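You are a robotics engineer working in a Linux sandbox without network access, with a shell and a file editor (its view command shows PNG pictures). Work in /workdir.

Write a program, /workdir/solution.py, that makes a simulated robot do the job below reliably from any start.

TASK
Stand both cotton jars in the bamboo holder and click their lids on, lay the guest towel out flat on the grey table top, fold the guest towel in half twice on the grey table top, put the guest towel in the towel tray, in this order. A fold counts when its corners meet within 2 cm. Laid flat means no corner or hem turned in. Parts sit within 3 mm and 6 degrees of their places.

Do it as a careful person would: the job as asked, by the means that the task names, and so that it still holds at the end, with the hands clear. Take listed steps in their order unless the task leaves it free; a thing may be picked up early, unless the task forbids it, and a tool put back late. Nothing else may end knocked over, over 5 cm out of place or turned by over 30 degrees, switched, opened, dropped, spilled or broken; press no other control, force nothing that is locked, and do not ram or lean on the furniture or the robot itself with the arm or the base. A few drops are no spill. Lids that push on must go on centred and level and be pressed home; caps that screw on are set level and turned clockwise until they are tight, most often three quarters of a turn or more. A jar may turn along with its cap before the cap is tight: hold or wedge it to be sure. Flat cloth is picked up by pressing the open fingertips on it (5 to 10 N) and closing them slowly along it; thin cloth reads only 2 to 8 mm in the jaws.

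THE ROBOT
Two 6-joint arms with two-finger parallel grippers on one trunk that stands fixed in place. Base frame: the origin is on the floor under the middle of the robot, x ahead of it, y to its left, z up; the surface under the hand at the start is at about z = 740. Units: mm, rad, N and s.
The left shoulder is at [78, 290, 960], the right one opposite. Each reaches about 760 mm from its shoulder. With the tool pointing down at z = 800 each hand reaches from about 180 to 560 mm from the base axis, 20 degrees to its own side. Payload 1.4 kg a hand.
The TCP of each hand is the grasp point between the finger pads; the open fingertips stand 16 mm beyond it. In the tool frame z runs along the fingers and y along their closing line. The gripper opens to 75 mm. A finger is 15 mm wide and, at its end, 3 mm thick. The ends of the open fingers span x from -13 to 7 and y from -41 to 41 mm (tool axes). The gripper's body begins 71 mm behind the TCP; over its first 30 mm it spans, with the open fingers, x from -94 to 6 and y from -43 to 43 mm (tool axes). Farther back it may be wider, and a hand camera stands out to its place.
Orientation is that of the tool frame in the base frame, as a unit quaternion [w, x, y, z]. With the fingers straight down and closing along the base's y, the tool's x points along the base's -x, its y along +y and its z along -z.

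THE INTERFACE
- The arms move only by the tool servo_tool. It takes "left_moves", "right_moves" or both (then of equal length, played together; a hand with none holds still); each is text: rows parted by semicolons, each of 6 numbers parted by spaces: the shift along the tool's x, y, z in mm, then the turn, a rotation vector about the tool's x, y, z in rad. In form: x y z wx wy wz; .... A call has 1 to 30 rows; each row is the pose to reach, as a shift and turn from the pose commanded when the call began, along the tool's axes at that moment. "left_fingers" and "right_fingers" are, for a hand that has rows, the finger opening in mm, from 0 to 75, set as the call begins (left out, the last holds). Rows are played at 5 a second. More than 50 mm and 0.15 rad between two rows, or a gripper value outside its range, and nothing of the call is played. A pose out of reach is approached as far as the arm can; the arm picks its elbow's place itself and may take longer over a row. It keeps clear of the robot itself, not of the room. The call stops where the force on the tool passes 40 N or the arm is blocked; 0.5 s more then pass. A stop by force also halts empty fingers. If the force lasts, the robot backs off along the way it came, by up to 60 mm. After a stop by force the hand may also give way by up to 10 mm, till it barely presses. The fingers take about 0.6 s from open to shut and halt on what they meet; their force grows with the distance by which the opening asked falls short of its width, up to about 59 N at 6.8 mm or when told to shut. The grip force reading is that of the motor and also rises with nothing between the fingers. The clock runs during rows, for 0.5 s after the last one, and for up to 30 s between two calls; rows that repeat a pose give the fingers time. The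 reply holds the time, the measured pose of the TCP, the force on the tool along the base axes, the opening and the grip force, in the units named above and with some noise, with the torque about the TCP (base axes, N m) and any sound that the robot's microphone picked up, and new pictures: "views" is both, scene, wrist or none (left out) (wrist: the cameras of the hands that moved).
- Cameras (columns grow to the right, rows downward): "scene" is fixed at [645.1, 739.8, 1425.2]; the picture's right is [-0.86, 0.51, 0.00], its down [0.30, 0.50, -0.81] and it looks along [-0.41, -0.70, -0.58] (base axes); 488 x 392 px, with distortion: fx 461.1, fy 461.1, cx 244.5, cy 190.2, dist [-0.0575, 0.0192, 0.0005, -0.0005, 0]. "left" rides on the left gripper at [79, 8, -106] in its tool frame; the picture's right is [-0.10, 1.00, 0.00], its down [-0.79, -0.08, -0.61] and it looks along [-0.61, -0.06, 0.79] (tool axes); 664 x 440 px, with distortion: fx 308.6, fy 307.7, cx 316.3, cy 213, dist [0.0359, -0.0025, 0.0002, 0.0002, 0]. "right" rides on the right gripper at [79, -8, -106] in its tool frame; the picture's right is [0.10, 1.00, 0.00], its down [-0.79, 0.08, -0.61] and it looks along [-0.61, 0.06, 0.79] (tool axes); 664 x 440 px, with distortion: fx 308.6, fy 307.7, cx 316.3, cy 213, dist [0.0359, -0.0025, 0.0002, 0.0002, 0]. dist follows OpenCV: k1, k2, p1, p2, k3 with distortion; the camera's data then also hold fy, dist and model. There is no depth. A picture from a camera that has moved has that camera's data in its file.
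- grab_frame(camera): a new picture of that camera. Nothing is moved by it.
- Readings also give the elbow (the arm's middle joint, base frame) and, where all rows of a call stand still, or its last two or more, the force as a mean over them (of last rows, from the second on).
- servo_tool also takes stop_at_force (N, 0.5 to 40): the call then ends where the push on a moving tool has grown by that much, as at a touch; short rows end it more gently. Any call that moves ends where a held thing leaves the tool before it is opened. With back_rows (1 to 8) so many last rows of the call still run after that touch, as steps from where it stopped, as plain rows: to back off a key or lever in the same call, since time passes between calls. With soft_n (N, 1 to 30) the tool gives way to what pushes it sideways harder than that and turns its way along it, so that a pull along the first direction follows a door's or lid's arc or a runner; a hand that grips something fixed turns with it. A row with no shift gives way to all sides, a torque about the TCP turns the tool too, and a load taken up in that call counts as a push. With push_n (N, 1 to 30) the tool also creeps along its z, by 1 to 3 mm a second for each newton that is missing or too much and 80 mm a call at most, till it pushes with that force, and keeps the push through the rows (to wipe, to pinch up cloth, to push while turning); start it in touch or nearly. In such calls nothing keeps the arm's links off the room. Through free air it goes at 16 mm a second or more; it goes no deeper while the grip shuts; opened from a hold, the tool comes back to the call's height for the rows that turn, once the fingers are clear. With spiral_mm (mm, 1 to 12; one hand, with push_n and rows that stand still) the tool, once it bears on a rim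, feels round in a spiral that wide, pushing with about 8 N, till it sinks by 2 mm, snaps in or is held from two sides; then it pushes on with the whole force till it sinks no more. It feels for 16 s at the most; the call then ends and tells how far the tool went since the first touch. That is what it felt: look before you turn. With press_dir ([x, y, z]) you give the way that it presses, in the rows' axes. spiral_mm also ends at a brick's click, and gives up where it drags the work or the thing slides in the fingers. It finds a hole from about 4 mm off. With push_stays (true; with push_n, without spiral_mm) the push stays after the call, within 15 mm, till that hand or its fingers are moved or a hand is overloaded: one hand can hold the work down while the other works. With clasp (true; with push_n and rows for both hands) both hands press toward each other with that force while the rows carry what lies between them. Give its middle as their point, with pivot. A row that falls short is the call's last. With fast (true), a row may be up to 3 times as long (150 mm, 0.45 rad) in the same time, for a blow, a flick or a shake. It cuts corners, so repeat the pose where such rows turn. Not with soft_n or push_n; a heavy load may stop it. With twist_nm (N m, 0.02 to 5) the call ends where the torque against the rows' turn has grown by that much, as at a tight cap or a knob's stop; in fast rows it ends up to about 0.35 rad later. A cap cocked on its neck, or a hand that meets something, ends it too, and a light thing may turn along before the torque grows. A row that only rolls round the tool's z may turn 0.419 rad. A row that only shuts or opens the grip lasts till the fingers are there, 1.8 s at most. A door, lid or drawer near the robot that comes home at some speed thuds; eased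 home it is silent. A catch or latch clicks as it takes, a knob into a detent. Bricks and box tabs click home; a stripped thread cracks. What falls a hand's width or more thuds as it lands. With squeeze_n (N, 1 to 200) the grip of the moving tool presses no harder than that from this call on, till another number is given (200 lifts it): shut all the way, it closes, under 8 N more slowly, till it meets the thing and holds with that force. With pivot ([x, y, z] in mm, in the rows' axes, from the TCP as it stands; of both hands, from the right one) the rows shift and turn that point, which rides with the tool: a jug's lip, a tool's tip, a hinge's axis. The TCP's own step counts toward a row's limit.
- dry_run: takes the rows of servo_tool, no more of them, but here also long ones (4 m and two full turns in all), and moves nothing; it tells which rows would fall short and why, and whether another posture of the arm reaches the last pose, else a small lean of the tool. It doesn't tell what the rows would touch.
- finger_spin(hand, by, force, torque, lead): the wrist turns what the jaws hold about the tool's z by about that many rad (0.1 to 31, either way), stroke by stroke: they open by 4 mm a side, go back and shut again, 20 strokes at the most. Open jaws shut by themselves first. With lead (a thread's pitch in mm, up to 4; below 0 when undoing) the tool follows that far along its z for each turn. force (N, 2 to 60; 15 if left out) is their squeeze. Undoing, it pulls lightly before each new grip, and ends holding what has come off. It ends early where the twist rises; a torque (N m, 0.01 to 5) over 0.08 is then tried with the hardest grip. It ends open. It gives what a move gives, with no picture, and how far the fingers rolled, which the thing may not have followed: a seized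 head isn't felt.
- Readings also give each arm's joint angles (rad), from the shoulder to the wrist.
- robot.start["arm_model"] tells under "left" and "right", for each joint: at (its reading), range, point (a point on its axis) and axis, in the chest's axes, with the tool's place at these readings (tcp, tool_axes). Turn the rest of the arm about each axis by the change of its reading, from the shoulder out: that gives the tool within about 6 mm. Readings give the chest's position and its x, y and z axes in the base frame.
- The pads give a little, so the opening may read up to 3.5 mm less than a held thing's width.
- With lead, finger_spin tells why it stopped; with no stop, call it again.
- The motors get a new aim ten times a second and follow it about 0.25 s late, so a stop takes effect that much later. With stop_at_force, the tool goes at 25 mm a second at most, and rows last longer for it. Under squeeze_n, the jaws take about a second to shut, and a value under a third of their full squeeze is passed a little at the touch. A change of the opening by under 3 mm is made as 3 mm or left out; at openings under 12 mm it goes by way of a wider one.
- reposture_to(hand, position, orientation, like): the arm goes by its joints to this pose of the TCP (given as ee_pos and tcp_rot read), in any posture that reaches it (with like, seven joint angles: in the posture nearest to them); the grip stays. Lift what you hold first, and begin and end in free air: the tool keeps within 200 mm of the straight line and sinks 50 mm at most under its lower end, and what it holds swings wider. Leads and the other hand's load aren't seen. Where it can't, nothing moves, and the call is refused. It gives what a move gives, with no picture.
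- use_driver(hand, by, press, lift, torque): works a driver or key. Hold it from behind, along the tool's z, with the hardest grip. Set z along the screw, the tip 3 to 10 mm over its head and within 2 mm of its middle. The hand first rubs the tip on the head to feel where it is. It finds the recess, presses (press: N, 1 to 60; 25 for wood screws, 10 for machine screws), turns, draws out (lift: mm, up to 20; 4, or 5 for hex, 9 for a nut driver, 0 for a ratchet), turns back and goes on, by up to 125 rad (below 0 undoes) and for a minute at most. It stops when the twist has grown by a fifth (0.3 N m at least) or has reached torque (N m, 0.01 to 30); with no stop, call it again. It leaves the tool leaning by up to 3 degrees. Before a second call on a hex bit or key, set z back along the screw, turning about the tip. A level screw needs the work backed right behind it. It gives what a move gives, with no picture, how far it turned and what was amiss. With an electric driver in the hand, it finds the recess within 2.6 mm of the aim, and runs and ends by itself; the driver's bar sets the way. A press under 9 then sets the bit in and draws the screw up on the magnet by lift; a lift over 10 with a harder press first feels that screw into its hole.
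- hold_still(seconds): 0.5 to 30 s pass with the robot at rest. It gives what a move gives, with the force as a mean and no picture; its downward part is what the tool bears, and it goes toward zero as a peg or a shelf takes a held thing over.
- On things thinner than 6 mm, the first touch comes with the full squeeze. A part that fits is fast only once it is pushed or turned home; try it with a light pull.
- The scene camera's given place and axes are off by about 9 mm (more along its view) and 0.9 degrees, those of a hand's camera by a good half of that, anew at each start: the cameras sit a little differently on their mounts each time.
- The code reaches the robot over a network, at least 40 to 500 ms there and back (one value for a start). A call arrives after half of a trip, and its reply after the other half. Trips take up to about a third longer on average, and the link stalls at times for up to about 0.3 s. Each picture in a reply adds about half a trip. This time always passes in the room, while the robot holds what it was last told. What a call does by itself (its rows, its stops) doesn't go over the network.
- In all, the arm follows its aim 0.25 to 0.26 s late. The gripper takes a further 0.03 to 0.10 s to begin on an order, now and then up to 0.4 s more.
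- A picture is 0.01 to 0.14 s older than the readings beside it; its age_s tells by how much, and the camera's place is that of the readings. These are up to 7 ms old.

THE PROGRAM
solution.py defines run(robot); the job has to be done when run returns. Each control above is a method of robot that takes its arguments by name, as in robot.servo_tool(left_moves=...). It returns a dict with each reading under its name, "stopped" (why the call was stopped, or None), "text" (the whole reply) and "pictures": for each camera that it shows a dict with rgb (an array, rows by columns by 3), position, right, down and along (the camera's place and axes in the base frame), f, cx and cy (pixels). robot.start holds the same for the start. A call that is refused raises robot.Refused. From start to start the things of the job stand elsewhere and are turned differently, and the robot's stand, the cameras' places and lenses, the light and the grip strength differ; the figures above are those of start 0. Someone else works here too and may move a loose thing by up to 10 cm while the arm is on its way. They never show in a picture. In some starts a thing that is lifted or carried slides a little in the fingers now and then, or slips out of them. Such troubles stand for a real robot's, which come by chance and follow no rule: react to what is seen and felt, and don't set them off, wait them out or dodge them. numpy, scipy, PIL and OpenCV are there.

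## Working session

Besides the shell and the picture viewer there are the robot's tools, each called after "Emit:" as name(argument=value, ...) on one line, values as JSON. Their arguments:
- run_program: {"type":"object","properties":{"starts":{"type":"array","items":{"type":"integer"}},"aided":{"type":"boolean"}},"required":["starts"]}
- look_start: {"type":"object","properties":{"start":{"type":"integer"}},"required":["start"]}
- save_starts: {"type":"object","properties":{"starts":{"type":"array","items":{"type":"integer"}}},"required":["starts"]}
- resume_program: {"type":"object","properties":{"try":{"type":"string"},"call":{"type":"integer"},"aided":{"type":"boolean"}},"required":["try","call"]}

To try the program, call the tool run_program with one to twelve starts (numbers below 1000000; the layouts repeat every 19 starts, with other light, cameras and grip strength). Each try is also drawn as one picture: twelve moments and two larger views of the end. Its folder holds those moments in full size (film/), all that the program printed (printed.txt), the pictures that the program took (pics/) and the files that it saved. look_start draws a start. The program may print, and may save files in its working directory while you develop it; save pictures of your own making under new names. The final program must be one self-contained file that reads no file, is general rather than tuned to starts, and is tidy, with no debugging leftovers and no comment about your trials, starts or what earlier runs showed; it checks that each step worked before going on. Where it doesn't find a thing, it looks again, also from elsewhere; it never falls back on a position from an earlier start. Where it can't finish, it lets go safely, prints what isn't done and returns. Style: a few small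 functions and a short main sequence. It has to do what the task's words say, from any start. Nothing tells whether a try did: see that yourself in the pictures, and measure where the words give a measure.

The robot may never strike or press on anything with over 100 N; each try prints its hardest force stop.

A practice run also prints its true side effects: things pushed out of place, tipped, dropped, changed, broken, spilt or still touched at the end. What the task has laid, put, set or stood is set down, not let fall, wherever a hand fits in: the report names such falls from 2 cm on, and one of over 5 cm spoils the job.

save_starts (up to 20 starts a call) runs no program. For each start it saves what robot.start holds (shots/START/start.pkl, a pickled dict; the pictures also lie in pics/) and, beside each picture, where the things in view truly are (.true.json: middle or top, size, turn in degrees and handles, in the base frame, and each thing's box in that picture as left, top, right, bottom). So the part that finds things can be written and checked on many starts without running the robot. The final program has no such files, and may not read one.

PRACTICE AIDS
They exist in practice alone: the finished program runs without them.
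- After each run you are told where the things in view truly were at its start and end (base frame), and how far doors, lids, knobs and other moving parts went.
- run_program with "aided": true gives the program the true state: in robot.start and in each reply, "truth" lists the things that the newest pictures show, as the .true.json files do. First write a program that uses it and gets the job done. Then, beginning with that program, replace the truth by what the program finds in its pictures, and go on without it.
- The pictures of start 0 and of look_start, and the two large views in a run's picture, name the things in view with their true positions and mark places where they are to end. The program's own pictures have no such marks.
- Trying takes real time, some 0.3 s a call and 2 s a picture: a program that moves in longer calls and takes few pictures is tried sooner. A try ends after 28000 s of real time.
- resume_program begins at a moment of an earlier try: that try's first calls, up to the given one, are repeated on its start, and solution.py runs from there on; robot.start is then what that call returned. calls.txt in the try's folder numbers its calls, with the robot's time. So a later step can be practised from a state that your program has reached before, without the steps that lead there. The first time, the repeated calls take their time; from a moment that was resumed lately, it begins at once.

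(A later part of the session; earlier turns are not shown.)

```bash
cd /workdir; cat src/p5_jars.py
```

```text
# ---------------------------------------------------------------- jars and lids

SQUEEZE = 40
EASY_REACH = 655
LONG_SLIDE = 12
TILTS = np.radians([0, 10, -10, 20, -20, 30, -30, 38, -40, 45, 50, 55, 60])
# For picking up and for letting go: the jaws' opening; and the width that they then hold.
Jaws = namedtuple("Jaws", "taking leaving width")
JAWS = {"lid": Jaws(46, 34, 16), "green jar": Jaws(75, 66, 49), "white jar": Jaws(75, 66, 49)}
Plan = namedtuple("Plan", "cost thing arm tilt take_yaw put_yaw", defaults=[None] * 5)
IN_HAND = np.array([2.0, 2.0, 3.0, 0.015, 0.015, 0.3])


class Lost(Failed):
    """A thing is not where it was thought to be; the arguments are the thing and other places to try."""


def hand_on(kind, place, yaw, tilt):
    """The tool's pose when it holds a jar by its wall, or a lid by its knob, that stands at a place."""
    rotation = aimed(yaw, tilt)
    if kind == "lid":
        height, pad = LID_TOP + 1.5 + 7 * np.cos(tilt) + 6 * abs(np.sin(tilt)), [0, 0, 9]
    else:
        height, pad = 40 + 8 * abs(np.sin(tilt)), [-3, 0, 3]
    return frame(place + UP * height - rotation @ pad, rotation)


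def backed(pose, distance):
    return pose @ frame([0, 0, -distance])


def best_yaw(scene, arm, thing, place, tilt, opening):
    """The cost and heading of the best way to hold a thing at a place with some tilt."""
    best = (np.inf, 0.0)
    touching = [t for t in scene.things if t is thing or t.kind == "towel" or length(t.place[:2] - place[:2]) < 10]
    free = copy.copy(arm)
    free.held = None
    for swerve in sorted(np.radians(np.arange(-90, 91, 15)), key=abs):
        yaw = arm.bearing(place) + swerve
        pose = hand_on(thing.kind, place, yaw, tilt)
        slack = min(arm.slack(p) for p in (pose, backed(pose, 85), shifted(pose, 40 * UP)))
        barred = any(length(twist_of(inverse(pose) @ other) * np.repeat([1, 100], 3)) < 30 for other in scene.barred)
        if slack < 0.03 or abs(swerve) > best[0] or barred:
            continue
        room = min(scene.room(free, backed(pose, back), opening, touching) for back in (0, 45, 95))
        if room > 3:
            best = min(best, (abs(swerve) + 0.15 * max(0, 14 - room) + 6 * max(0, 0.25 - slack), yaw))
    return best


def plan_carry(scene, thing, source, target):
    """The easiest way to carry a thing from one place to another in one grip; endless cost if none."""
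    jaws, best = JAWS[thing.kind], Plan(np.inf)
    for arm, tilt in itertools.product(scene.rig.arms, TILTS):
        lean = 2 * abs(tilt) + 10 * max(0, tilt - 0.8) * (thing.kind == "lid")
        if lean < best.cost and max(arm.distance(source), arm.distance(target)) < 740:
            put_cost, put_yaw = best_yaw(scene, arm, thing, target, tilt, jaws.leaving)
            if put_cost < best.cost:
                take_cost, take_yaw = best_yaw(scene, arm, thing, source, tilt, jaws.taking)
                best = min(best, Plan(lean + take_cost + put_cost, thing, arm, tilt, take_yaw, put_yaw), key=by_first)
    return best


def free_places(scene, near, count):
    """Places on the table, within easy reach and with room round them, the nearest first."""
    places = [at_height(p, TABLE) for p in Grid(near, 420, 60).places.reshape(-1, 2)]
    places = [p for p in places if 260 < min(arm.distance(p) for arm in scene.rig.arms) < 560
              and scene.inside_table(p) > 60 and min(scene.gap(p[None]), p[0] - 190) > 65]
    return sorted(places, key=lambda p: length(p[:2] - near[:2]))[:count]


def plan_relay(scene, thing, target):
    """A free place from which a thing is easily brought to its target: the cost in all, and the plan to get there."""
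    best = (np.inf, None, None)
    for place in free_places(scene, (thing.place + target) / 2, 20):
        onward = plan_carry(scene, thing, place, target).cost
        if onward < best[0]:
            plan = plan_carry(scene, thing, thing.place, place)
            best = min(best, (onward + plan.cost, place, plan), key=by_first)
    return best


def holding(arm):
    return -5 < arm.opening - JAWS[arm.held.kind].width < 3


def take(scene, plan):
    """Close in on a thing, looking at it twice on the way, and grip it."""
    rig, arm, thing, jaws = scene.rig, plan.arm, plan.thing, JAWS[plan.thing.kind]
    scene.park(rig.other(arm))

    def grip(back):
        return backed(hand_on(thing.kind, thing.place, plan.take_yaw, plan.tilt), back)

    view = scene.look({arm: grip(95)}, fingers=75)[0]
    off = scene.refind(view, thing)
    DBG("take", thing.kind, off, thing.place)
    if off is None or off > 15:
        raise Lost(thing)
    rig.move({arm: [grip(50)]}, step=20, fingers=max(60, jaws.taking))
    off = scene.refind(rig.views(arm)[0], thing)
    DBG("take", thing.kind, off, thing.place)
    if off is not None and off <= 10:
        rig.move({arm: [grip(back) for back in (30, 20, 12, 8, 4, 2, 0)]}, 10, fingers=jaws.taking)
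    if length(arm.place - grip(0)[:3, 3]) > 8:
        scene.barred += [grip(0)] * rig.stopped
        rig.move({arm: [backed(arm.pose, 45)]})
        raise Lost(thing)
    DBG("at grip", twist_of(inverse(grip(0)) @ arm.pose)[:3])
    arm.held = Thing(thing.kind, inverse(arm.pose) @ thing.pose)
    arm.held.pose[1, 3] = 0
    rig.stay([arm], 6, fingers=0, squeeze_n=SQUEEZE)
    scene.moved(thing, thing.pose)
    scene.things.remove(thing)


def let_go(scene, arm, thing, place):
    """Open the fingers and draw back; the thing is thought to stand at a place then."""
    scene.rig.stay([arm], 4, fingers=JAWS[thing.kind].leaving)
    arm.held, thing.pose = None, frame(place)
    scene.things.append(thing)
    scene.rig.move({arm: [backed(arm.pose, 45), shifted(backed(arm.pose, 80), 10 * UP)]}, 20)


def check_grip(scene, plan):
    """If the thing has left the fingers, it is somewhere on the way here."""
    if not holding(plan.arm):
        DBG("DROPPED", plan.arm.opening, NEWS())
        here, source = plan.arm.place, plan.thing.place
        let_go(scene, plan.arm, plan.thing, at_height(here, TABLE))
        raise Lost(plan.thing, source, (here + source) / 2)


def see_held(view):
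    """Measure how far the held thing has slid in the fingers; a jar's outline tells only of a long slide."""
    arm, held = view.arm, view.arm.held
    slides = [(0, 0, 0), (5, 0, 0), (10, 0, 0)]
    if held.kind != "lid":
        slides = itertools.product(range(0, 45, 7), (0, 10), (0, 0.2, -0.2))
    best = (0.4, held.pose)
    for down, aside, swing in slides:
        guess = nudge([aside, 0, 0, 0, swing, 0]) @ held.pose @ frame(-down * UP)
        found = fit(view, held.kind, arm.pose @ guess, 8, IN_HAND)
        if convincing(found, 0.25, 0):
            pose = arm.mount @ found.seen
            best = max(best, (found.matched + 0.1 * (length(pose[:3, 3] - held.place) < 10), pose), key=by_first)
    slid = length(best[1][:3, 3] - held.place)
    DBG("held", held.kind, (best[1] - held.pose)[:3, 3], 57 * twist_of(inverse(held.pose) @ best[1])[3:], "%.2f" % best[0])
    if held.kind == "lid" or slid > LONG_SLIDE:
        held.pose = best[1]
    return slid


def upright_at(arm, place, yaw):
    """The tool's pose that stands what it holds upright at a place."""
    tool = inverse(arm.held.pose)
    return frame(place, about_z(yaw - heading(tool[:, 1]) + np.pi / 2)) @ tool


def foot(arm):
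    return (arm.pose @ arm.held.pose)[:3, 3]


def hover(scene, plan, place):
    """Carry the held thing close to a place; give the view from there, less that thing, and how far it has slid."""
    arm = plan.arm
    goal = upright_at(arm, place, plan.put_yaw)
    poses = [shifted(backed(goal, back), up * UP) for back, up in ((65, 0), (50, 22), (30, 40), (0, 50))]
    check_grip(scene, plan)
    scene.park(scene.rig.other(arm))
    for _ in range(2):
        stopped = scene.go({arm: next((p for p in poses if scene.room(arm, p) > 10), poses[-1])}, rest=1)
        check_grip(scene, plan)
        if not stopped:
            break
    view = scene.rig.views(arm)[0]
    slid = see_held(view)
    return view.without([Thing(arm.held.kind, arm.pose @ arm.held.pose)]), slid


def lower(scene, plan, place, depth):
    """Lower the held thing into a hole of some depth, feeling round if it meets the rim; tell whether it is in."""
    rig, arm = scene.rig, plan.arm
    over = upright_at(arm, place + (depth + 7) * UP, plan.put_yaw)
    rig.move({arm: [raised(over, (arm.place[2] + over[2, 3]) / 2), over]}, step=5, stop_at_force=18)
    for force in (14, 22):
        check_grip(scene, plan)
        rig.move({arm: [upright_at(arm, place - (2 if depth else 12) * UP, plan.put_yaw)]}, step=3, stop_at_force=force)
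        DBG("down", rig.stopped, foot(arm) - place, arm.force)
        if foot(arm)[2] - place[2] < (4 if depth else 8):
            return True
        if see_held(rig.views(arm)[0]) > LONG_SLIDE:
            return False
        if depth:
            rig.stay([arm], 4, push_n=10, spiral_mm=5, press_dir=(-UP @ arm.pose[:3, :3]).round(4).tolist())
            DBG("spiral", foot(arm) - place, arm.force, NEWS())
    return foot(arm)[2] - place[2] < 4


def click(rig, arm):
    """Press the held lid down, harder the second time, till it is heard to snap home."""
    for force in (25, 32):
        if "snap" not in rig.heard:
            rig.press(arm, force)
            DBG("click", force, foot(arm), arm.force, NEWS())
    return "snap" in rig.heard


def pockets(scene):
    return carry(scene.one("holder").pose, [[x, 0, POCKET_FLOOR] for x in (-POCKET_SPACING, POCKET_SPACING)])


def reach_to(scene, place):
    return min(arm.distance(place) for arm in scene.rig.arms)


def seated(scene, kinds, index):
    return [thing for thing in scene.all(*kinds) if thing.seat == index]


def seat(scene, kind, index):
    """What a jar or lid is to stand on at one of the pockets, where exactly, and how deep it sinks in."""
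    if kind != "lid":
        return scene.one("holder"), pockets(scene)[index], HOLDER_TOP - POCKET_FLOOR
    jar = seated(scene, JARS, index)[0]
    return jar, jar.place + UP * (JAR_HEIGHT - LID_PLUG), LID_PLUG


def bring_home(scene, plan, index):
    """Bring the held thing into its seat, measuring that on the way; tell whether it got there."""
    rig, arm, thing, holder, searched = scene.rig, plan.arm, plan.thing, scene.one("holder"), False
    for _ in range(5):
        support, place, _ = seat(scene, thing.kind, index)
        cost, yaw = best_yaw(scene, arm, thing, place, plan.tilt, JAWS[thing.kind].leaving)
        if cost == np.inf:
            break
        plan, before = plan._replace(put_yaw=yaw), support.pose
        view, slid = hover(scene, plan, place)
        if slid > LONG_SLIDE:
            break
        off = scene.refind(view, support)
        DBG("support", support.kind, off, support.place)
        if not searched and (off is None or off > 10 and support is not holder):
            support.pose, searched = before, True
            scene.search(holder)
        elif off is None or off <= 10:
            rig.heard, searched = "", False
            done = lower(scene, plan, *seat(scene, thing.kind, index)[1:]) and (thing.kind != "lid" or click(rig, arm))
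            scene.moved(holder, holder.pose)
            if done:
                return True
            rig.move({arm: [shifted(arm.pose, 25 * UP)]}, step=10)
    return False


def put_aside(scene, plan, places):
    """Set the held thing down on the table, at the first of some places that the hand gets to."""
    for place in places:
        cost, yaw = best_yaw(scene, plan.arm, plan.thing, place, plan.tilt, JAWS[plan.thing.kind].leaving)
        if cost < np.inf:
            plan = plan._replace(put_yaw=yaw)
            hover(scene, plan, place)
            if not lower(scene, plan, place, 0):
                lower(scene, plan, place, 0)
            return let_go(scene, plan.arm, plan.thing, place)
    raise Failed("there is no place to put the %s down" % plan.thing.kind)


def draw_holder(scene, arm):
    """If a pocket is beyond easy reach, draw the holder nearer by the jar that a hand holds in it."""
    holder, far = scene.one("holder"), max(pockets(scene), key=lambda p: reach_to(scene, p))
    if reach_to(scene, far) <= EASY_REACH + 10:
        return
    outline = carry(holder.pose, np.vstack([ring(36, 0, x) for x in (-50, 0, 50)]))
    pulls = [at_height(-toward(one.bearing(far) + aside) * (one.distance(far) - EASY_REACH) / np.cos(aside), 0)
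             for one in scene.rig.arms for aside in (0, 0.35, -0.35, 0.7, -0.7)]
    pulls = [pull for pull in pulls if arm.slack(shifted(arm.pose, pull)) > 0] or [np.zeros(3)]
    others = scene.all("towel", "holder") + [jar for jar in scene.all(*JARS) if jar.seat is not None]
    pull = max(pulls, key=lambda pull: min(25, scene.gap(outline + pull, others)) - 0.1 * length(pull))
    DBG("pull", pull)
    scene.rig.move({arm: [shifted(arm.pose, pull + 2 * UP)]}, step=6)
    scene.moved(holder, shifted(holder.pose, pull))


def fill_pocket(scene, kinds, empty):
    """Carry the handiest loose jar or lid to an empty seat, or else to a place from which that is easier."""
    index = next((k for k in empty if reach_to(scene, pockets(scene)[k]) < EASY_REACH + 40), empty[-1])
    place = seat(scene, kinds[0], index)[1]
    loose = seated(scene, kinds, None)
    plan = min((plan_carry(scene, thing, thing.place, place) for thing in loose), key=by_first)
    if plan.cost > 3:
        cost, aside, relay = min((plan_relay(scene, thing, place) for thing in loose), key=by_first)
        if cost < plan.cost:
            DBG("RELAY", relay.thing.kind, relay.arm.name, np.degrees(relay[3:]), aside)
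            take(scene, relay)
            return put_aside(scene, relay, [aside] + free_places(scene, aside, 20))
    if plan.cost == np.inf:
        raise Failed("no hand can bring a %s to the holder" % loose[0].kind)
    DBG("PLAN", plan.thing.kind, plan.arm.name, np.degrees(plan[3:]), plan.cost)
    take(scene, plan)
    home = bring_home(scene, plan, index)
    if home and kinds == JARS:
        draw_holder(scene, plan.arm)
        if index != empty[0]:
            scene.rig.move({plan.arm: [shifted(plan.arm.pose, 30 * UP)]}, step=8)
            index = next((k for k in empty if bring_home(scene, plan, k)), None)
    if not home or index is None:
        return put_aside(scene, plan, free_places(scene, plan.thing.place, 40))
    let_go(scene, plan.arm, plan.thing, seat(scene, plan.thing.kind, index)[1])
    plan.thing.seat = index
    confirm(scene, plan.arm, plan.thing)


def confirm(scene, arm, thing):
    """See that a jar or lid sits in its seat; if not, it counts as loose again."""
    view, holder = scene.rig.views(arm)[0], scene.one("holder")
    DBG("holder", scene.refind(view, holder))
    for again in (False, True):
        if again:
            view = scene.search(holder)
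        pose = scene.measure(view, thing)
        DBG("confirm", pose is not None and pose[:3, 3] - thing.place)
        if pose is not None and length(pose[:3, 3] - thing.place) < 6:
            return
    thing.pose, thing.seat = frame(at_height(thing.place, TABLE)), None
    raise Lost(thing)


def fill_holder(scene, kinds):
    """Give each pocket its jar, or each jar its lid, the farther one first."""
    for _ in range(12):
        empty = [k for k in (0, 1) if not seated(scene, kinds, k)]
        if not empty:
            return
        try:
            fill_pocket(scene, kinds, sorted(empty, key=lambda k: -reach_to(scene, pockets(scene)[k])))
        except Lost as lost:
            DBG("lost")
            scene.search(lost.args[0], lost.args[1:])
    raise Failed("a %s would not go into its place" % kinds[0])
```

```bash
cd /workdir; sed -n 1,420p src/p6_towel.py
```

```text
# ---------------------------------------------------------------- seeing the towel

LONG, SHORT = 412.0, 290.0
Corner = namedtuple("Corner", "flaw place inward")


def line_through(points):
    """The middle and direction of some points, and how far they stray from that line."""
    middle = points.mean(0)
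    _, spread, axes = np.linalg.svd(points - middle, full_matrices=False)
    return middle, axes[0] * np.sign(axes[0] @ (points[-1] - points[0])), spread[1] / np.sqrt(len(points))


def crossing(point, direction, other, other_direction):
    return point + direction * ((other - point) @ left_of(other_direction)) / (direction @ left_of(other_direction))


class Cloth:
    """The towel's outline, anticlockwise in steps of 2 mm, as some views show it at a height over the table."""

    def __init__(self, views, near, height=3):
        self.views, self.grid = views, Grid(near, 480, 2)
        votes = evidence(views, "teal", self.grid, TABLE + height)
        self.teal = cv2.morphologyEx((votes > 0).astype(np.uint8), cv2.MORPH_OPEN, np.ones((3, 3), np.uint8))
        rims = [rim[::-1, 0] * self.grid.cell + self.grid.places[0, 0]
                for rim in cv2.findContours(self.teal, cv2.RETR_EXTERNAL, cv2.CHAIN_APPROX_NONE)[0] if len(rim) > 40]
        if not rims:
            raise Failed("the towel is not to be seen")
        rim = max(rims, key=lambda rim: len(rim) - length(rim - near[:2]).min())
        rim = gaussian_filter1d(rim.astype(float), 1.2, axis=0, mode="wrap")
        run = np.r_[0, np.cumsum(length(np.roll(rim, -1, 0) - rim))]
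        self.outline = np.stack([np.interp(np.arange(0, run[-1], 2), run[:-1], v, period=run[-1]) for v in rim.T], -1)
        self.middle = self.outline.mean(0)
        self.share = cv2.contourArea(self.outline.astype(np.float32)) / (LONG * SHORT)
        self.hidden = self.grid.read(cv2.dilate((votes == 0).astype(np.float32), np.ones((9, 9))), self.outline) > 0

    @cached_property
    def corners(self):
        """The places where the outline turns between two straight legs, those most like a towel's corner first."""
        outline = self.outline
        before, after = (unit(sign * (np.roll(outline, -18 * sign, 0) - outline)) for sign in (-1, 1))
        bend = np.arctan2((left_of(before) * after).sum(1), (before * after).sum(1))
        corners = []
        for at in np.flatnonzero((bend == maximum_filter1d(bend, 25, mode="wrap")) & (bend > 0.7)):
            if np.take(self.hidden, at + np.arange(-10, 11), mode="wrap").any():
                continue
            legs = (at + np.array([np.arange(-30, -3), np.arange(4, 31)])) % len(outline)
            (one, coming, stray), (other, going, stray_too) = (line_through(outline[leg[~self.hidden[leg]]]) for leg in legs)
            angle = np.arctan2(left_of(coming) @ going, coming @ going)
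            if 0.6 < angle < 2.7:
                place = crossing(one, coming, other, going)
                flaw = 3 * abs(angle - np.pi / 2) + stray + stray_too + 0.25 * length(outline - place).min()
                corners.append(Corner(flaw, place, unit(going - coming)))
        return sorted(corners, key=by_first)

    def corner_near(self, place, reach, flaw=np.inf):
        near = [corner for corner in self.corners if length(corner.place - place) < reach and corner.flaw < flaw]
        return min(near, key=lambda corner: length(corner.place - place), default=None)

    def corner_at(self, place, axes, stretch=(10, 45)):
        """Where two edges meet near a place, given the two ways into the cloth.

        The second edge is taken at a stretch of it, by the distances from the corner; None if that is not seen.
        """
        facing = left_of(unit(np.roll(self.outline, -3, 0) - np.roll(self.outline, 3, 0))) @ axes.T
        for more, edge in itertools.product((45, 0, 0), (0, 1)):
            off, along = ((self.outline - place) @ axes[[edge, 1 - edge]].T).T
            first, last = stretch if edge else (10, 45)
            on = ~self.hidden & (facing[:, edge] > 0.7) & (abs(off) < 48) & (along > first) & (along < last + more)
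            if on.sum() >= 3:
                place = place + np.median(off[on]) * axes[edge]
        return place if on.sum() >= 3 else None

    def box(self, away):
        """The corners of the tightest rectangle round the towel: far left, far right, near left, near right."""
        box = cv2.boxPoints(cv2.minAreaRect(self.outline.astype(np.float32))).astype(float)
        box = box[np.argsort(-box @ away)]
        return np.vstack([pair[np.argsort(-pair @ left_of(away))] for pair in (box[:2], box[2:])])

    @cached_property
    def creases(self):
        """How much darker each cell is than those round it, as along the edge of a layer that lies on another."""
        total, weight = 0.0, 1e-6
        for view in self.views:
            light, seen = view.from_above(view.layers["light"], self.grid, TABLE + 8)
            total, weight = total + (1 - light / (cv2.GaussianBlur(light, (0, 0), 3) + 0.01)) * seen**4, weight + seen**4
        return total / weight

    def edge_shows(self, start, direction):
        """How plainly an edge, begun at a corner about along a direction, goes on over other cloth."""
        inner, best = cv2.erode(self.teal, np.ones((13, 13), np.uint8)), 0.0
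        for angle in heading(direction) + np.linspace(-0.2, 0.2, 21):
            line = start + np.arange(40, 300, 2)[:, None] * toward(angle)
            line = line[self.grid.read(inner, line) > 0.5][:40]
            if len(line) > 20:
                best = max(best, np.median(self.grid.read(self.creases, line)))
        return best


def look_at(scene, places, distance):
    """Views of {arm: place}, at once where the arms leave each other room."""
    poses = {arm: scene.viewpoint(arm, at_height(place, TABLE), distance) for arm, place in places.items()}
    poses = {arm: pose for arm, pose in poses.items() if pose is not None}
    if len(poses) == 2 and apart(poses) > 15:
        return scene.look(poses, room=90, fingers=75)
    views = []
    for arm, pose in poses.items():
        other = scene.rig.other(arm)
        if not holds(other):
            scene.park(other)
        if apart({arm: pose, other: None}) > 0:
            views += scene.look({arm: pose}, room=90, fingers=75)
    return views


def see_towel(scene, near, height=3):
    """Look at the towel with the free hands, from place to place, till all of its outline has been seen."""
    arms, tried = [arm for arm in scene.rig.arms if not holds(arm)], [near + 1000]
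    aside = left_of(unit(near)) * 70 * (len(arms) - 1)
    views = look_at(scene, {arm: near + arm.side * aside for arm in arms}, 420)
    for _ in range(7):
        cloth = Cloth(views, near, height)
        hidden = cloth.outline[cloth.hidden]
        hidden = hidden[length(hidden[:, None] - tried).min(1, initial=99) > 70]
        if len(arms) == 1:
            hidden = hidden[length(hidden - scene.rig.other(arms[0]).place[:2]) > 230]
        if not len(hidden):
            break
        tried.append(hidden[(length(hidden[:, None] - hidden) < 120).sum(1).argmax()])
        place = tried[-1] + 20 * unit(tried[-1] - cloth.middle)
        views += look_at(scene, {min(arms, key=lambda arm: arm.distance(place)): place}, 400)
    SHOW(views, cloth)
    return cloth


def find_towel(scene, near):
    """Look for the towel where it should be, then in the tray and all over the table."""
    for place in [near, scene.one("tray").place[:2], (420, 0), (380, 300), (380, -300), (600, 150), (600, -150)]:
        with suppress(Failed):
            cloth = see_towel(scene, np.array(place, float))
            if cloth.share > 0.1:
                return cloth
    raise Failed("the towel is not to be found")


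# ---------------------------------------------------------------- gripping and carrying cloth

CLOTH_TILTS = np.radians([0, 6, 12, -8, 18, -16, 24, -24, 30, 36, 42, 47, 54, 60, 67, 75, 82, 90])
PINCH_INSET, PINCH_OPENING, CLOTH_SQUEEZE = 45.0, 60, 40
# A pinch of one layer reads less than this, and one of all four more than that.
ONE_LAYER, FOUR_LAYERS = 6.8, 14.6
# To take so many layers by their edge: how far from it they are pinned, the openings, the most roll, the
# force on the table (a fingertip that is pressed hard sticks, so long sweeps are light), and the edge's height.
BITES = {1: (20, [38, 0], 0.1, 13, 3), 2: (35, [52, 39, 26, 0], 0.3, 7, 11)}
# A grip shuts in steps, each with its pose and opening. One on an edge has the hand's yaw and tilt, that edge's
# place and height, the way into the cloth, and the way and distance from the nearer corner.
Grip = namedtuple("Grip", "cost poses openings force yaw tilt edge height inward aside", defaults=[None] * 9)
NO_GRIP = Grip(np.inf)


def fingertips(pose):
    return carry(pose, [-4.6 * np.tanh(10 * pose[2, 0]), 0, 16])


def tips_at(place, rotation):
    return frame(place - fingertips(frame(rotation=rotation)), rotation)


def holds(arm):
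    return 1.2 < arm.opening < 25


def apart(poses):
    """How much room there is to spare between the two arms at {arm: pose, or None as it stands}."""
    one, other = (arm.body(pose) for arm, pose in poses.items())
    return length(one[:, None] - other).min() - 105


def possible(scene, arm, pose, opening=10):
    """Whether a pose is in reach and has room; the fingertips may be on the table or in the tray."""
    tray = scene.one("tray")
    within = outside("tray", carry(inverse(tray.pose), fingertips(pose))) < -8 - opening / 2
    return arm.slack(pose) > 0.06 and scene.room(arm, shifted(pose, 12 * UP), opening, [tray] * int(within)) > 9


def carrying(scene, arm, place, grip=None):
    """The most upright pose with the shut fingertips at a place; an edge that they hold is kept level if it can be."""
    bearing = arm.bearing(place)
    spin = 0 if grip is None else grip.yaw - bearing

    def cost(lean):
        slant = 0 if grip is None else abs(np.sin(lean[0]) * np.cos(spin - lean[1]) - np.sin(grip.tilt))
        return abs(lean[0]) + abs(lean[1]) / 6 + 2 * slant

    leans = sorted(itertools.product(CLOTH_TILTS, (0, 0.5, -0.5, 1, -1, 1.5, -1.5)), key=cost)
    poses = (tips_at(place, aimed(bearing + swerve, tilt, spin - swerve)) for tilt, swerve in leans)
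    return next((pose for pose in poses if possible(scene, arm, pose)), None)


def leaned(scene, arm, pose, back, angles, opening=10):
    """A pose turned about its fingertips, so that they point against a direction, by the first angle that is possible."""
    poses = (tips_at(fingertips(pose), turn(at_height(angle * left_of(back), 0)) @ pose[:3, :3]) for angle in angles)
    return next((pose for pose in poses if possible(scene, arm, pose, opening)), None)


def slant(grip, pose):
    """How far from level the edge is that a grip has taken, with the hand at a pose."""
    return np.inf if pose is None else abs(np.arcsin(pose[2, 0]) + grip.tilt)


def plan_pinch(scene, arm, place, height=1):
    """The easiest way to pinch up the top layer at a place."""
    best = NO_GRIP
    for swerve in sorted(np.radians(np.arange(-75, 76, 15)), key=abs):
        if abs(swerve) >= best.cost:
            break
        poses = (tips_at(at_height(place, TABLE + height), aimed(arm.bearing(place) + swerve, tilt)) for tilt in CLOTH_TILTS)
        pose = next((pose for pose in poses if possible(scene, arm, pose, PINCH_OPENING)), None)
        if pose is not None:
            cost = abs(swerve) + 2 * np.arccos(-pose[2, 2]) ** 2
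            best = min(best, Grip(cost, [pose, pose], [PINCH_OPENING, 0], 9), key=by_first)
    return best


def plan_bite(scene, arm, corner, aside, inward, layers):
    """The ways to take cloth by its edge, beside a corner, most upright first.

    The inner finger pins the cloth, and the hand rolls so that the outer one sweeps along the table and under it.
    """
    (bite, openings, most, force, height), edge, rise = BITES[layers], corner + aside, 0.5 + 2.8 * layers
    pin = at_height(edge + bite * inward, TABLE - 1.5 + rise)
    widths = np.maximum(openings, 2.7 * layers)
    rolls = np.arcsin(np.minimum(rise / widths, most))
    sides = sorted((left_of(inward), -left_of(inward)), key=lambda side: -side @ toward(arm.bearing(edge)))
    for tilt, side in itertools.product(CLOTH_TILTS[:12], sides):
        poses = (tips_at(pin - width / 2 * at_height(np.cos(roll) * inward, np.sin(roll)),
                         turn(at_height(-roll * left_of(inward), 0)) @ aimed(heading(side), tilt))
                 for width, roll in zip(widths, rolls))
        grip = Grip(abs(tilt), list(poses), openings, force, heading(side), tilt, edge, height, inward, aside)
        if fits(scene, arm, grip):
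            yield grip


def fits(scene, arm, grip):
    return all(possible(scene, arm, grip.poses[step], max(10, grip.openings[step])) for step in (0, -1))


def aim_again(view, grip):
    """A grip on an edge, moved to where a close view shows that edge and its corner; None if they aren't there."""
    corner, inset = grip.edge - grip.aside, length(grip.aside)
    seen = Cloth([view], grip.edge, grip.height).corner_at(corner, np.array([unit(grip.aside), grip.inward]),
                                                           (inset - 8, inset + 8))
    DBG("aim", view.arm.name, seen is not None and np.array([unit(grip.aside), grip.inward]) @ (seen - corner), "corner", corner)
    if seen is None:
        return None
    return grip._replace(poses=[shifted(pose, at_height(seen - corner, 0)) for pose in grip.poses])


def touch_down(scene, poses, force, heights=(25, 12, 6, 2)):
    """Lower the fingertips to {arm: pose} and press; tell how much higher than that they come to rest."""
    scene.rig.move({arm: [shifted(pose, z * UP) for z in heights] for arm, pose in poses.items()}, 22, touching=True)
    scene.rig.move({arm: [arm.pressing(shifted(arm.pose, -2 * UP), force)] for arm in poses}, step=6, touching=True)
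    return {arm: UP * (fingertips(arm.pose) - fingertips(pose)) for arm, pose in poses.items()}


def grasp(scene, grips):
    """Press the open fingertips down at {arm: grip}, shut them and lift a little; tell whether all hold cloth."""
    rig, first, overs = scene.rig, next(iter(grips.values())), {}
    for arm, grip in grips.items():
        poses = [raised(backed(grip.poses[0], back), grip.poses[0][2, 3] + 100) for back in (45, 90, 0)]
        overs[arm] = next((pose for pose in poses if possible(scene, arm, pose, grip.openings[0])), poses[-1])
    scene.go(overs, room=80, fingers=first.openings[0])
    if first.edge is not None:
        grips = {view.arm: aim_again(view, grips[view.arm]) for view in rig.views(*grips)}
        if any(grip is None for grip in grips.values()):
            return False
    rest = touch_down(scene, {arm: grip.poses[0] for arm, grip in grips.items()}, first.force if first.edge is None else 9)
    for step, opening in list(enumerate(first.openings))[1:]:
        ways = {arm: [arm.pressing(shifted(grip.poses[step], rest[arm]), grip.force)] for arm, grip in grips.items()}
        if rig.move(ways, 10 if len(first.openings) == 2 else 7, rest=0 if opening else 4, fingers=opening, squeeze_n=CLOTH_SQUEEZE, touching=True):
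            DBG("JAM", step, str(rig.reply["stopped"])[:70])
            rig.move(ways, rest=4, fingers=opening, touching=True)
    rig.move({arm: [shifted(grip.poses[-1], 25 * UP)] for arm, grip in grips.items()}, step=12)
    DBG("lifted", *["%s tilt %.0f rest %.0f op %.1f" % (a.name, np.degrees(np.arccos(-g.poses[0][2, 2])), rest[a][2], a.opening) for a, g in grips.items()], TRUE(*grips))
    return all(holds(arm) for arm in grips)


def smooth_out(scene, arm, pose, openings, onward=np.zeros(2)):
    """Undo a pinch: press down at a pose and open step by step, so that the fingertips spread the ridge again."""
    pose = shifted(pose, touch_down(scene, {arm: pose}, 9, (6, 0))[arm])
    for opening in openings:
        scene.rig.move({arm: [arm.pressing(shifted(pose, at_height(onward * (opening - 16), 0)), 9)]},
                       step=7, rest=1, fingers=opening, touching=True)
    lift_off(scene, arm)


def pinch(scene, grips, most):
    """Pinch up cloth: harder if a hand comes up empty; lightly and crosswise if it reads more than it should."""
    grasp(scene, grips)
    for arm, grip in grips.items():
        if arm.opening > most:
            smooth_out(scene, arm, shifted(grip.poses[0], 5 * UP), (30, PINCH_OPENING))
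            turned = tips_at(fingertips(grip.poses[0]) + 3 * UP, grip.poses[0][:3, :3] @ about_z(np.pi / 2 * arm.side))
            pose = turned if possible(scene, arm, turned, 45) else grip.poses[0]
            grasp(scene, {arm: Grip(0, [pose, pose], [45, 0], 5)})
        if not holds(arm):
            grasp(scene, {arm: grip._replace(force=15)})
    return all(holds(arm) for arm in grips)


def bring(scene, ways, grips=None, step=30, **options):
    """Move the fingertips, with what they hold, in straight lines through {arm: [place, ...]}."""
    ways, poses = {arm: np.vstack([fingertips(arm.aim), way]) for arm, way in ways.items()}, {}
    pieces = int(max(length(np.diff(way, axis=0)).max() for way in ways.values()) / 110) + 1
    for arm, way in ways.items():
        poses[arm] = [arm.aim]
        for place in np.linspace(way[:-1], way[1:], pieces + 1)[1:].swapaxes(0, 1).reshape(-1, 3):
            pose = carrying(scene, arm, place, grips and grips[arm])
            poses[arm].append(poses[arm][-1] if pose is None else pose)
            if pose is None: DBG("no pose", arm.name, place)
    if scene.rig.move({arm: way[1:] for arm, way in poses.items()}, step, **options):
        DBG("STOPPED", NEWS())
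        scene.go({arm: way[-1] for arm, way in poses.items()}, step=step)


def lift_off(scene, *arms):
    scene.rig.move({arm: [shifted(arm.pose, 30 * UP), shifted(arm.pose, 75 * UP)] for arm in arms}, step=15)
    DBG("released", TRUE())


def release(scene, *arms, opening=30):
    scene.rig.stay(arms, 3, fingers=opening)
    lift_off(scene, *arms)


def pat(scene, poses):
    """Press down with the shut fingertips at {arm: pose}, where a grip has left the cloth curled up."""
    scene.go({arm: shifted(pose, 50 * UP) for arm, pose in poses.items()}, fingers=0, rest=1)
    touch_down(scene, poses, 10, (30, 18, 9, 3, 0))
    scene.rig.stay(poses, 2, touching=True)
    lift_off(scene, *poses)


# ---------------------------------------------------------------- laying the towel out

Station = namedtuple("Station", "middle away")
GRIP_INSET = 13.0
# The hands' way when they lay the hanging towel down: how far from the station's middle, and how high.
LAY = np.array([(-215, 312), (-185, 278), (-70, 226), (20, 156), (90, 60), (124, 10)])


def station_points(station, across, deep):
    """A place by its distances to the left of the station's middle and away from the robot."""
    return station.middle + np.multiply.outer(across, left_of(station.away)) + np.multiply.outer(deep, station.away)


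def laying_way(station, arm, span):
    places = np.maximum(station_points(station, arm.side * span / 2, LAY[:, 0]), [200, -np.inf])
    return np.c_[places, TABLE + LAY[:, 1]]


def plan_hem(scene, ends, goals, away):
    """Grips for both hands near the ends of a hem, by which it can be brought to {arm: places}, facing a way."""
    along, grips = unit(ends[1] - ends[0]), {}
    for arm, end in zip(scene.rig.arms, ends):
        for grip in itertools.islice(plan_bite(scene, arm, end, arm.side * GRIP_INSET * along, left_of(along), 1), 4):
            grips[arm] = grip._replace(yaw=grip.yaw + heading(away) - heading(grip.inward))
            if all(carrying(scene, arm, place, grips[arm]) is not None for place in goals[arm]):
                break
        else:
            return None
    return grips


def find_station(scene):
    """Where on the table the towel can lie flat, with every step of the work in reach."""
    middles, options = Grid((400, -100), 400, 15).places.reshape(-1, 1, 2), []
    across, deep = (v.ravel() for v in np.meshgrid(np.linspace(-1, 1, 11) * LONG / 2, np.linspace(-1, 1, 9) * SHORT / 2))
    corners = np.array([1, -1, 1, -1]) * LONG / 2, np.array([1, 1, -1, -1]) * SHORT / 2
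    feet = np.array([arm.foot[:2] for arm in scene.rig.arms * 2])
    for yaw in np.radians(np.arange(-60, 41, 10)):
        area, held = (station_points(Station(middles, toward(yaw)), *places) for places in ((across, deep), corners))
        free = [scene.inside_table(area).min(1) - 5]
        for thing, keep in ((scene.one("tray"), 10), (scene.one("holder"), 25)):
            free.append(outside(thing.kind, carry(inverse(thing.pose), np.insert(area, 2, 0, -1))).min(1) - keep)
        near = [np.maximum(held[..., 0] - 245, -held[..., 1] - 520).min(1), (640 - length(held - feet).max(1)) / 4]
        cost = np.log(np.exp(-np.clip(free + near, -200, 200) / 15).sum(0))
        options += [(cost[k], Station(middles[k, 0].astype(float), toward(yaw)))
                    for k in np.argsort(cost + 99 * (np.min(free, 0) < -6))[:12] if np.min(free, 0)[k] >= -6]
    for cost, station in sorted(options, key=by_first):
        flat = station_points(station, *corners)
        ways = {arm: laying_way(station, arm, LONG - 2 * GRIP_INSET)[[0, -1]] for arm in scene.rig.arms}
        if (all(plan_hem(scene, flat[2:] + off * station.away, ways, station.away) for off in (-10, 20))
                and plan_folds(scene, flat)):
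            DBG("station", -15 * cost, station.middle, np.degrees(heading(station.away)))
            return station
    raise Failed("there is no room on the table to lay the towel out")


def pinch_first(scene, choices, height=1, most=ONE_LAYER):
    """Pinch the towel at the first of some {arm: place} that is in reach and gives a hold."""
    missed = []
    for choice in choices:
        if len(missed) == 3 or any(length(place - other) < 20 for place in choice.values() for other in missed):
            continue
        grips = {arm: plan_pinch(scene, arm, place, height) for arm, place in choice.items()}
        if max(grip.cost for grip in grips.values()) < np.inf:
            poses = {arm: grips[arm].poses[0] if arm in grips else None for arm in scene.rig.arms}
            scene.park(*[arm for arm in poses if arm not in grips and not holds(arm)])
            if apart(poses) < 0:
                continue
            if pinch(scene, grips, most) or len(grips) == 2:
                return all(holds(arm) for arm in grips)
            missed += choice.values()
    return False


def spot_on(corner):
```

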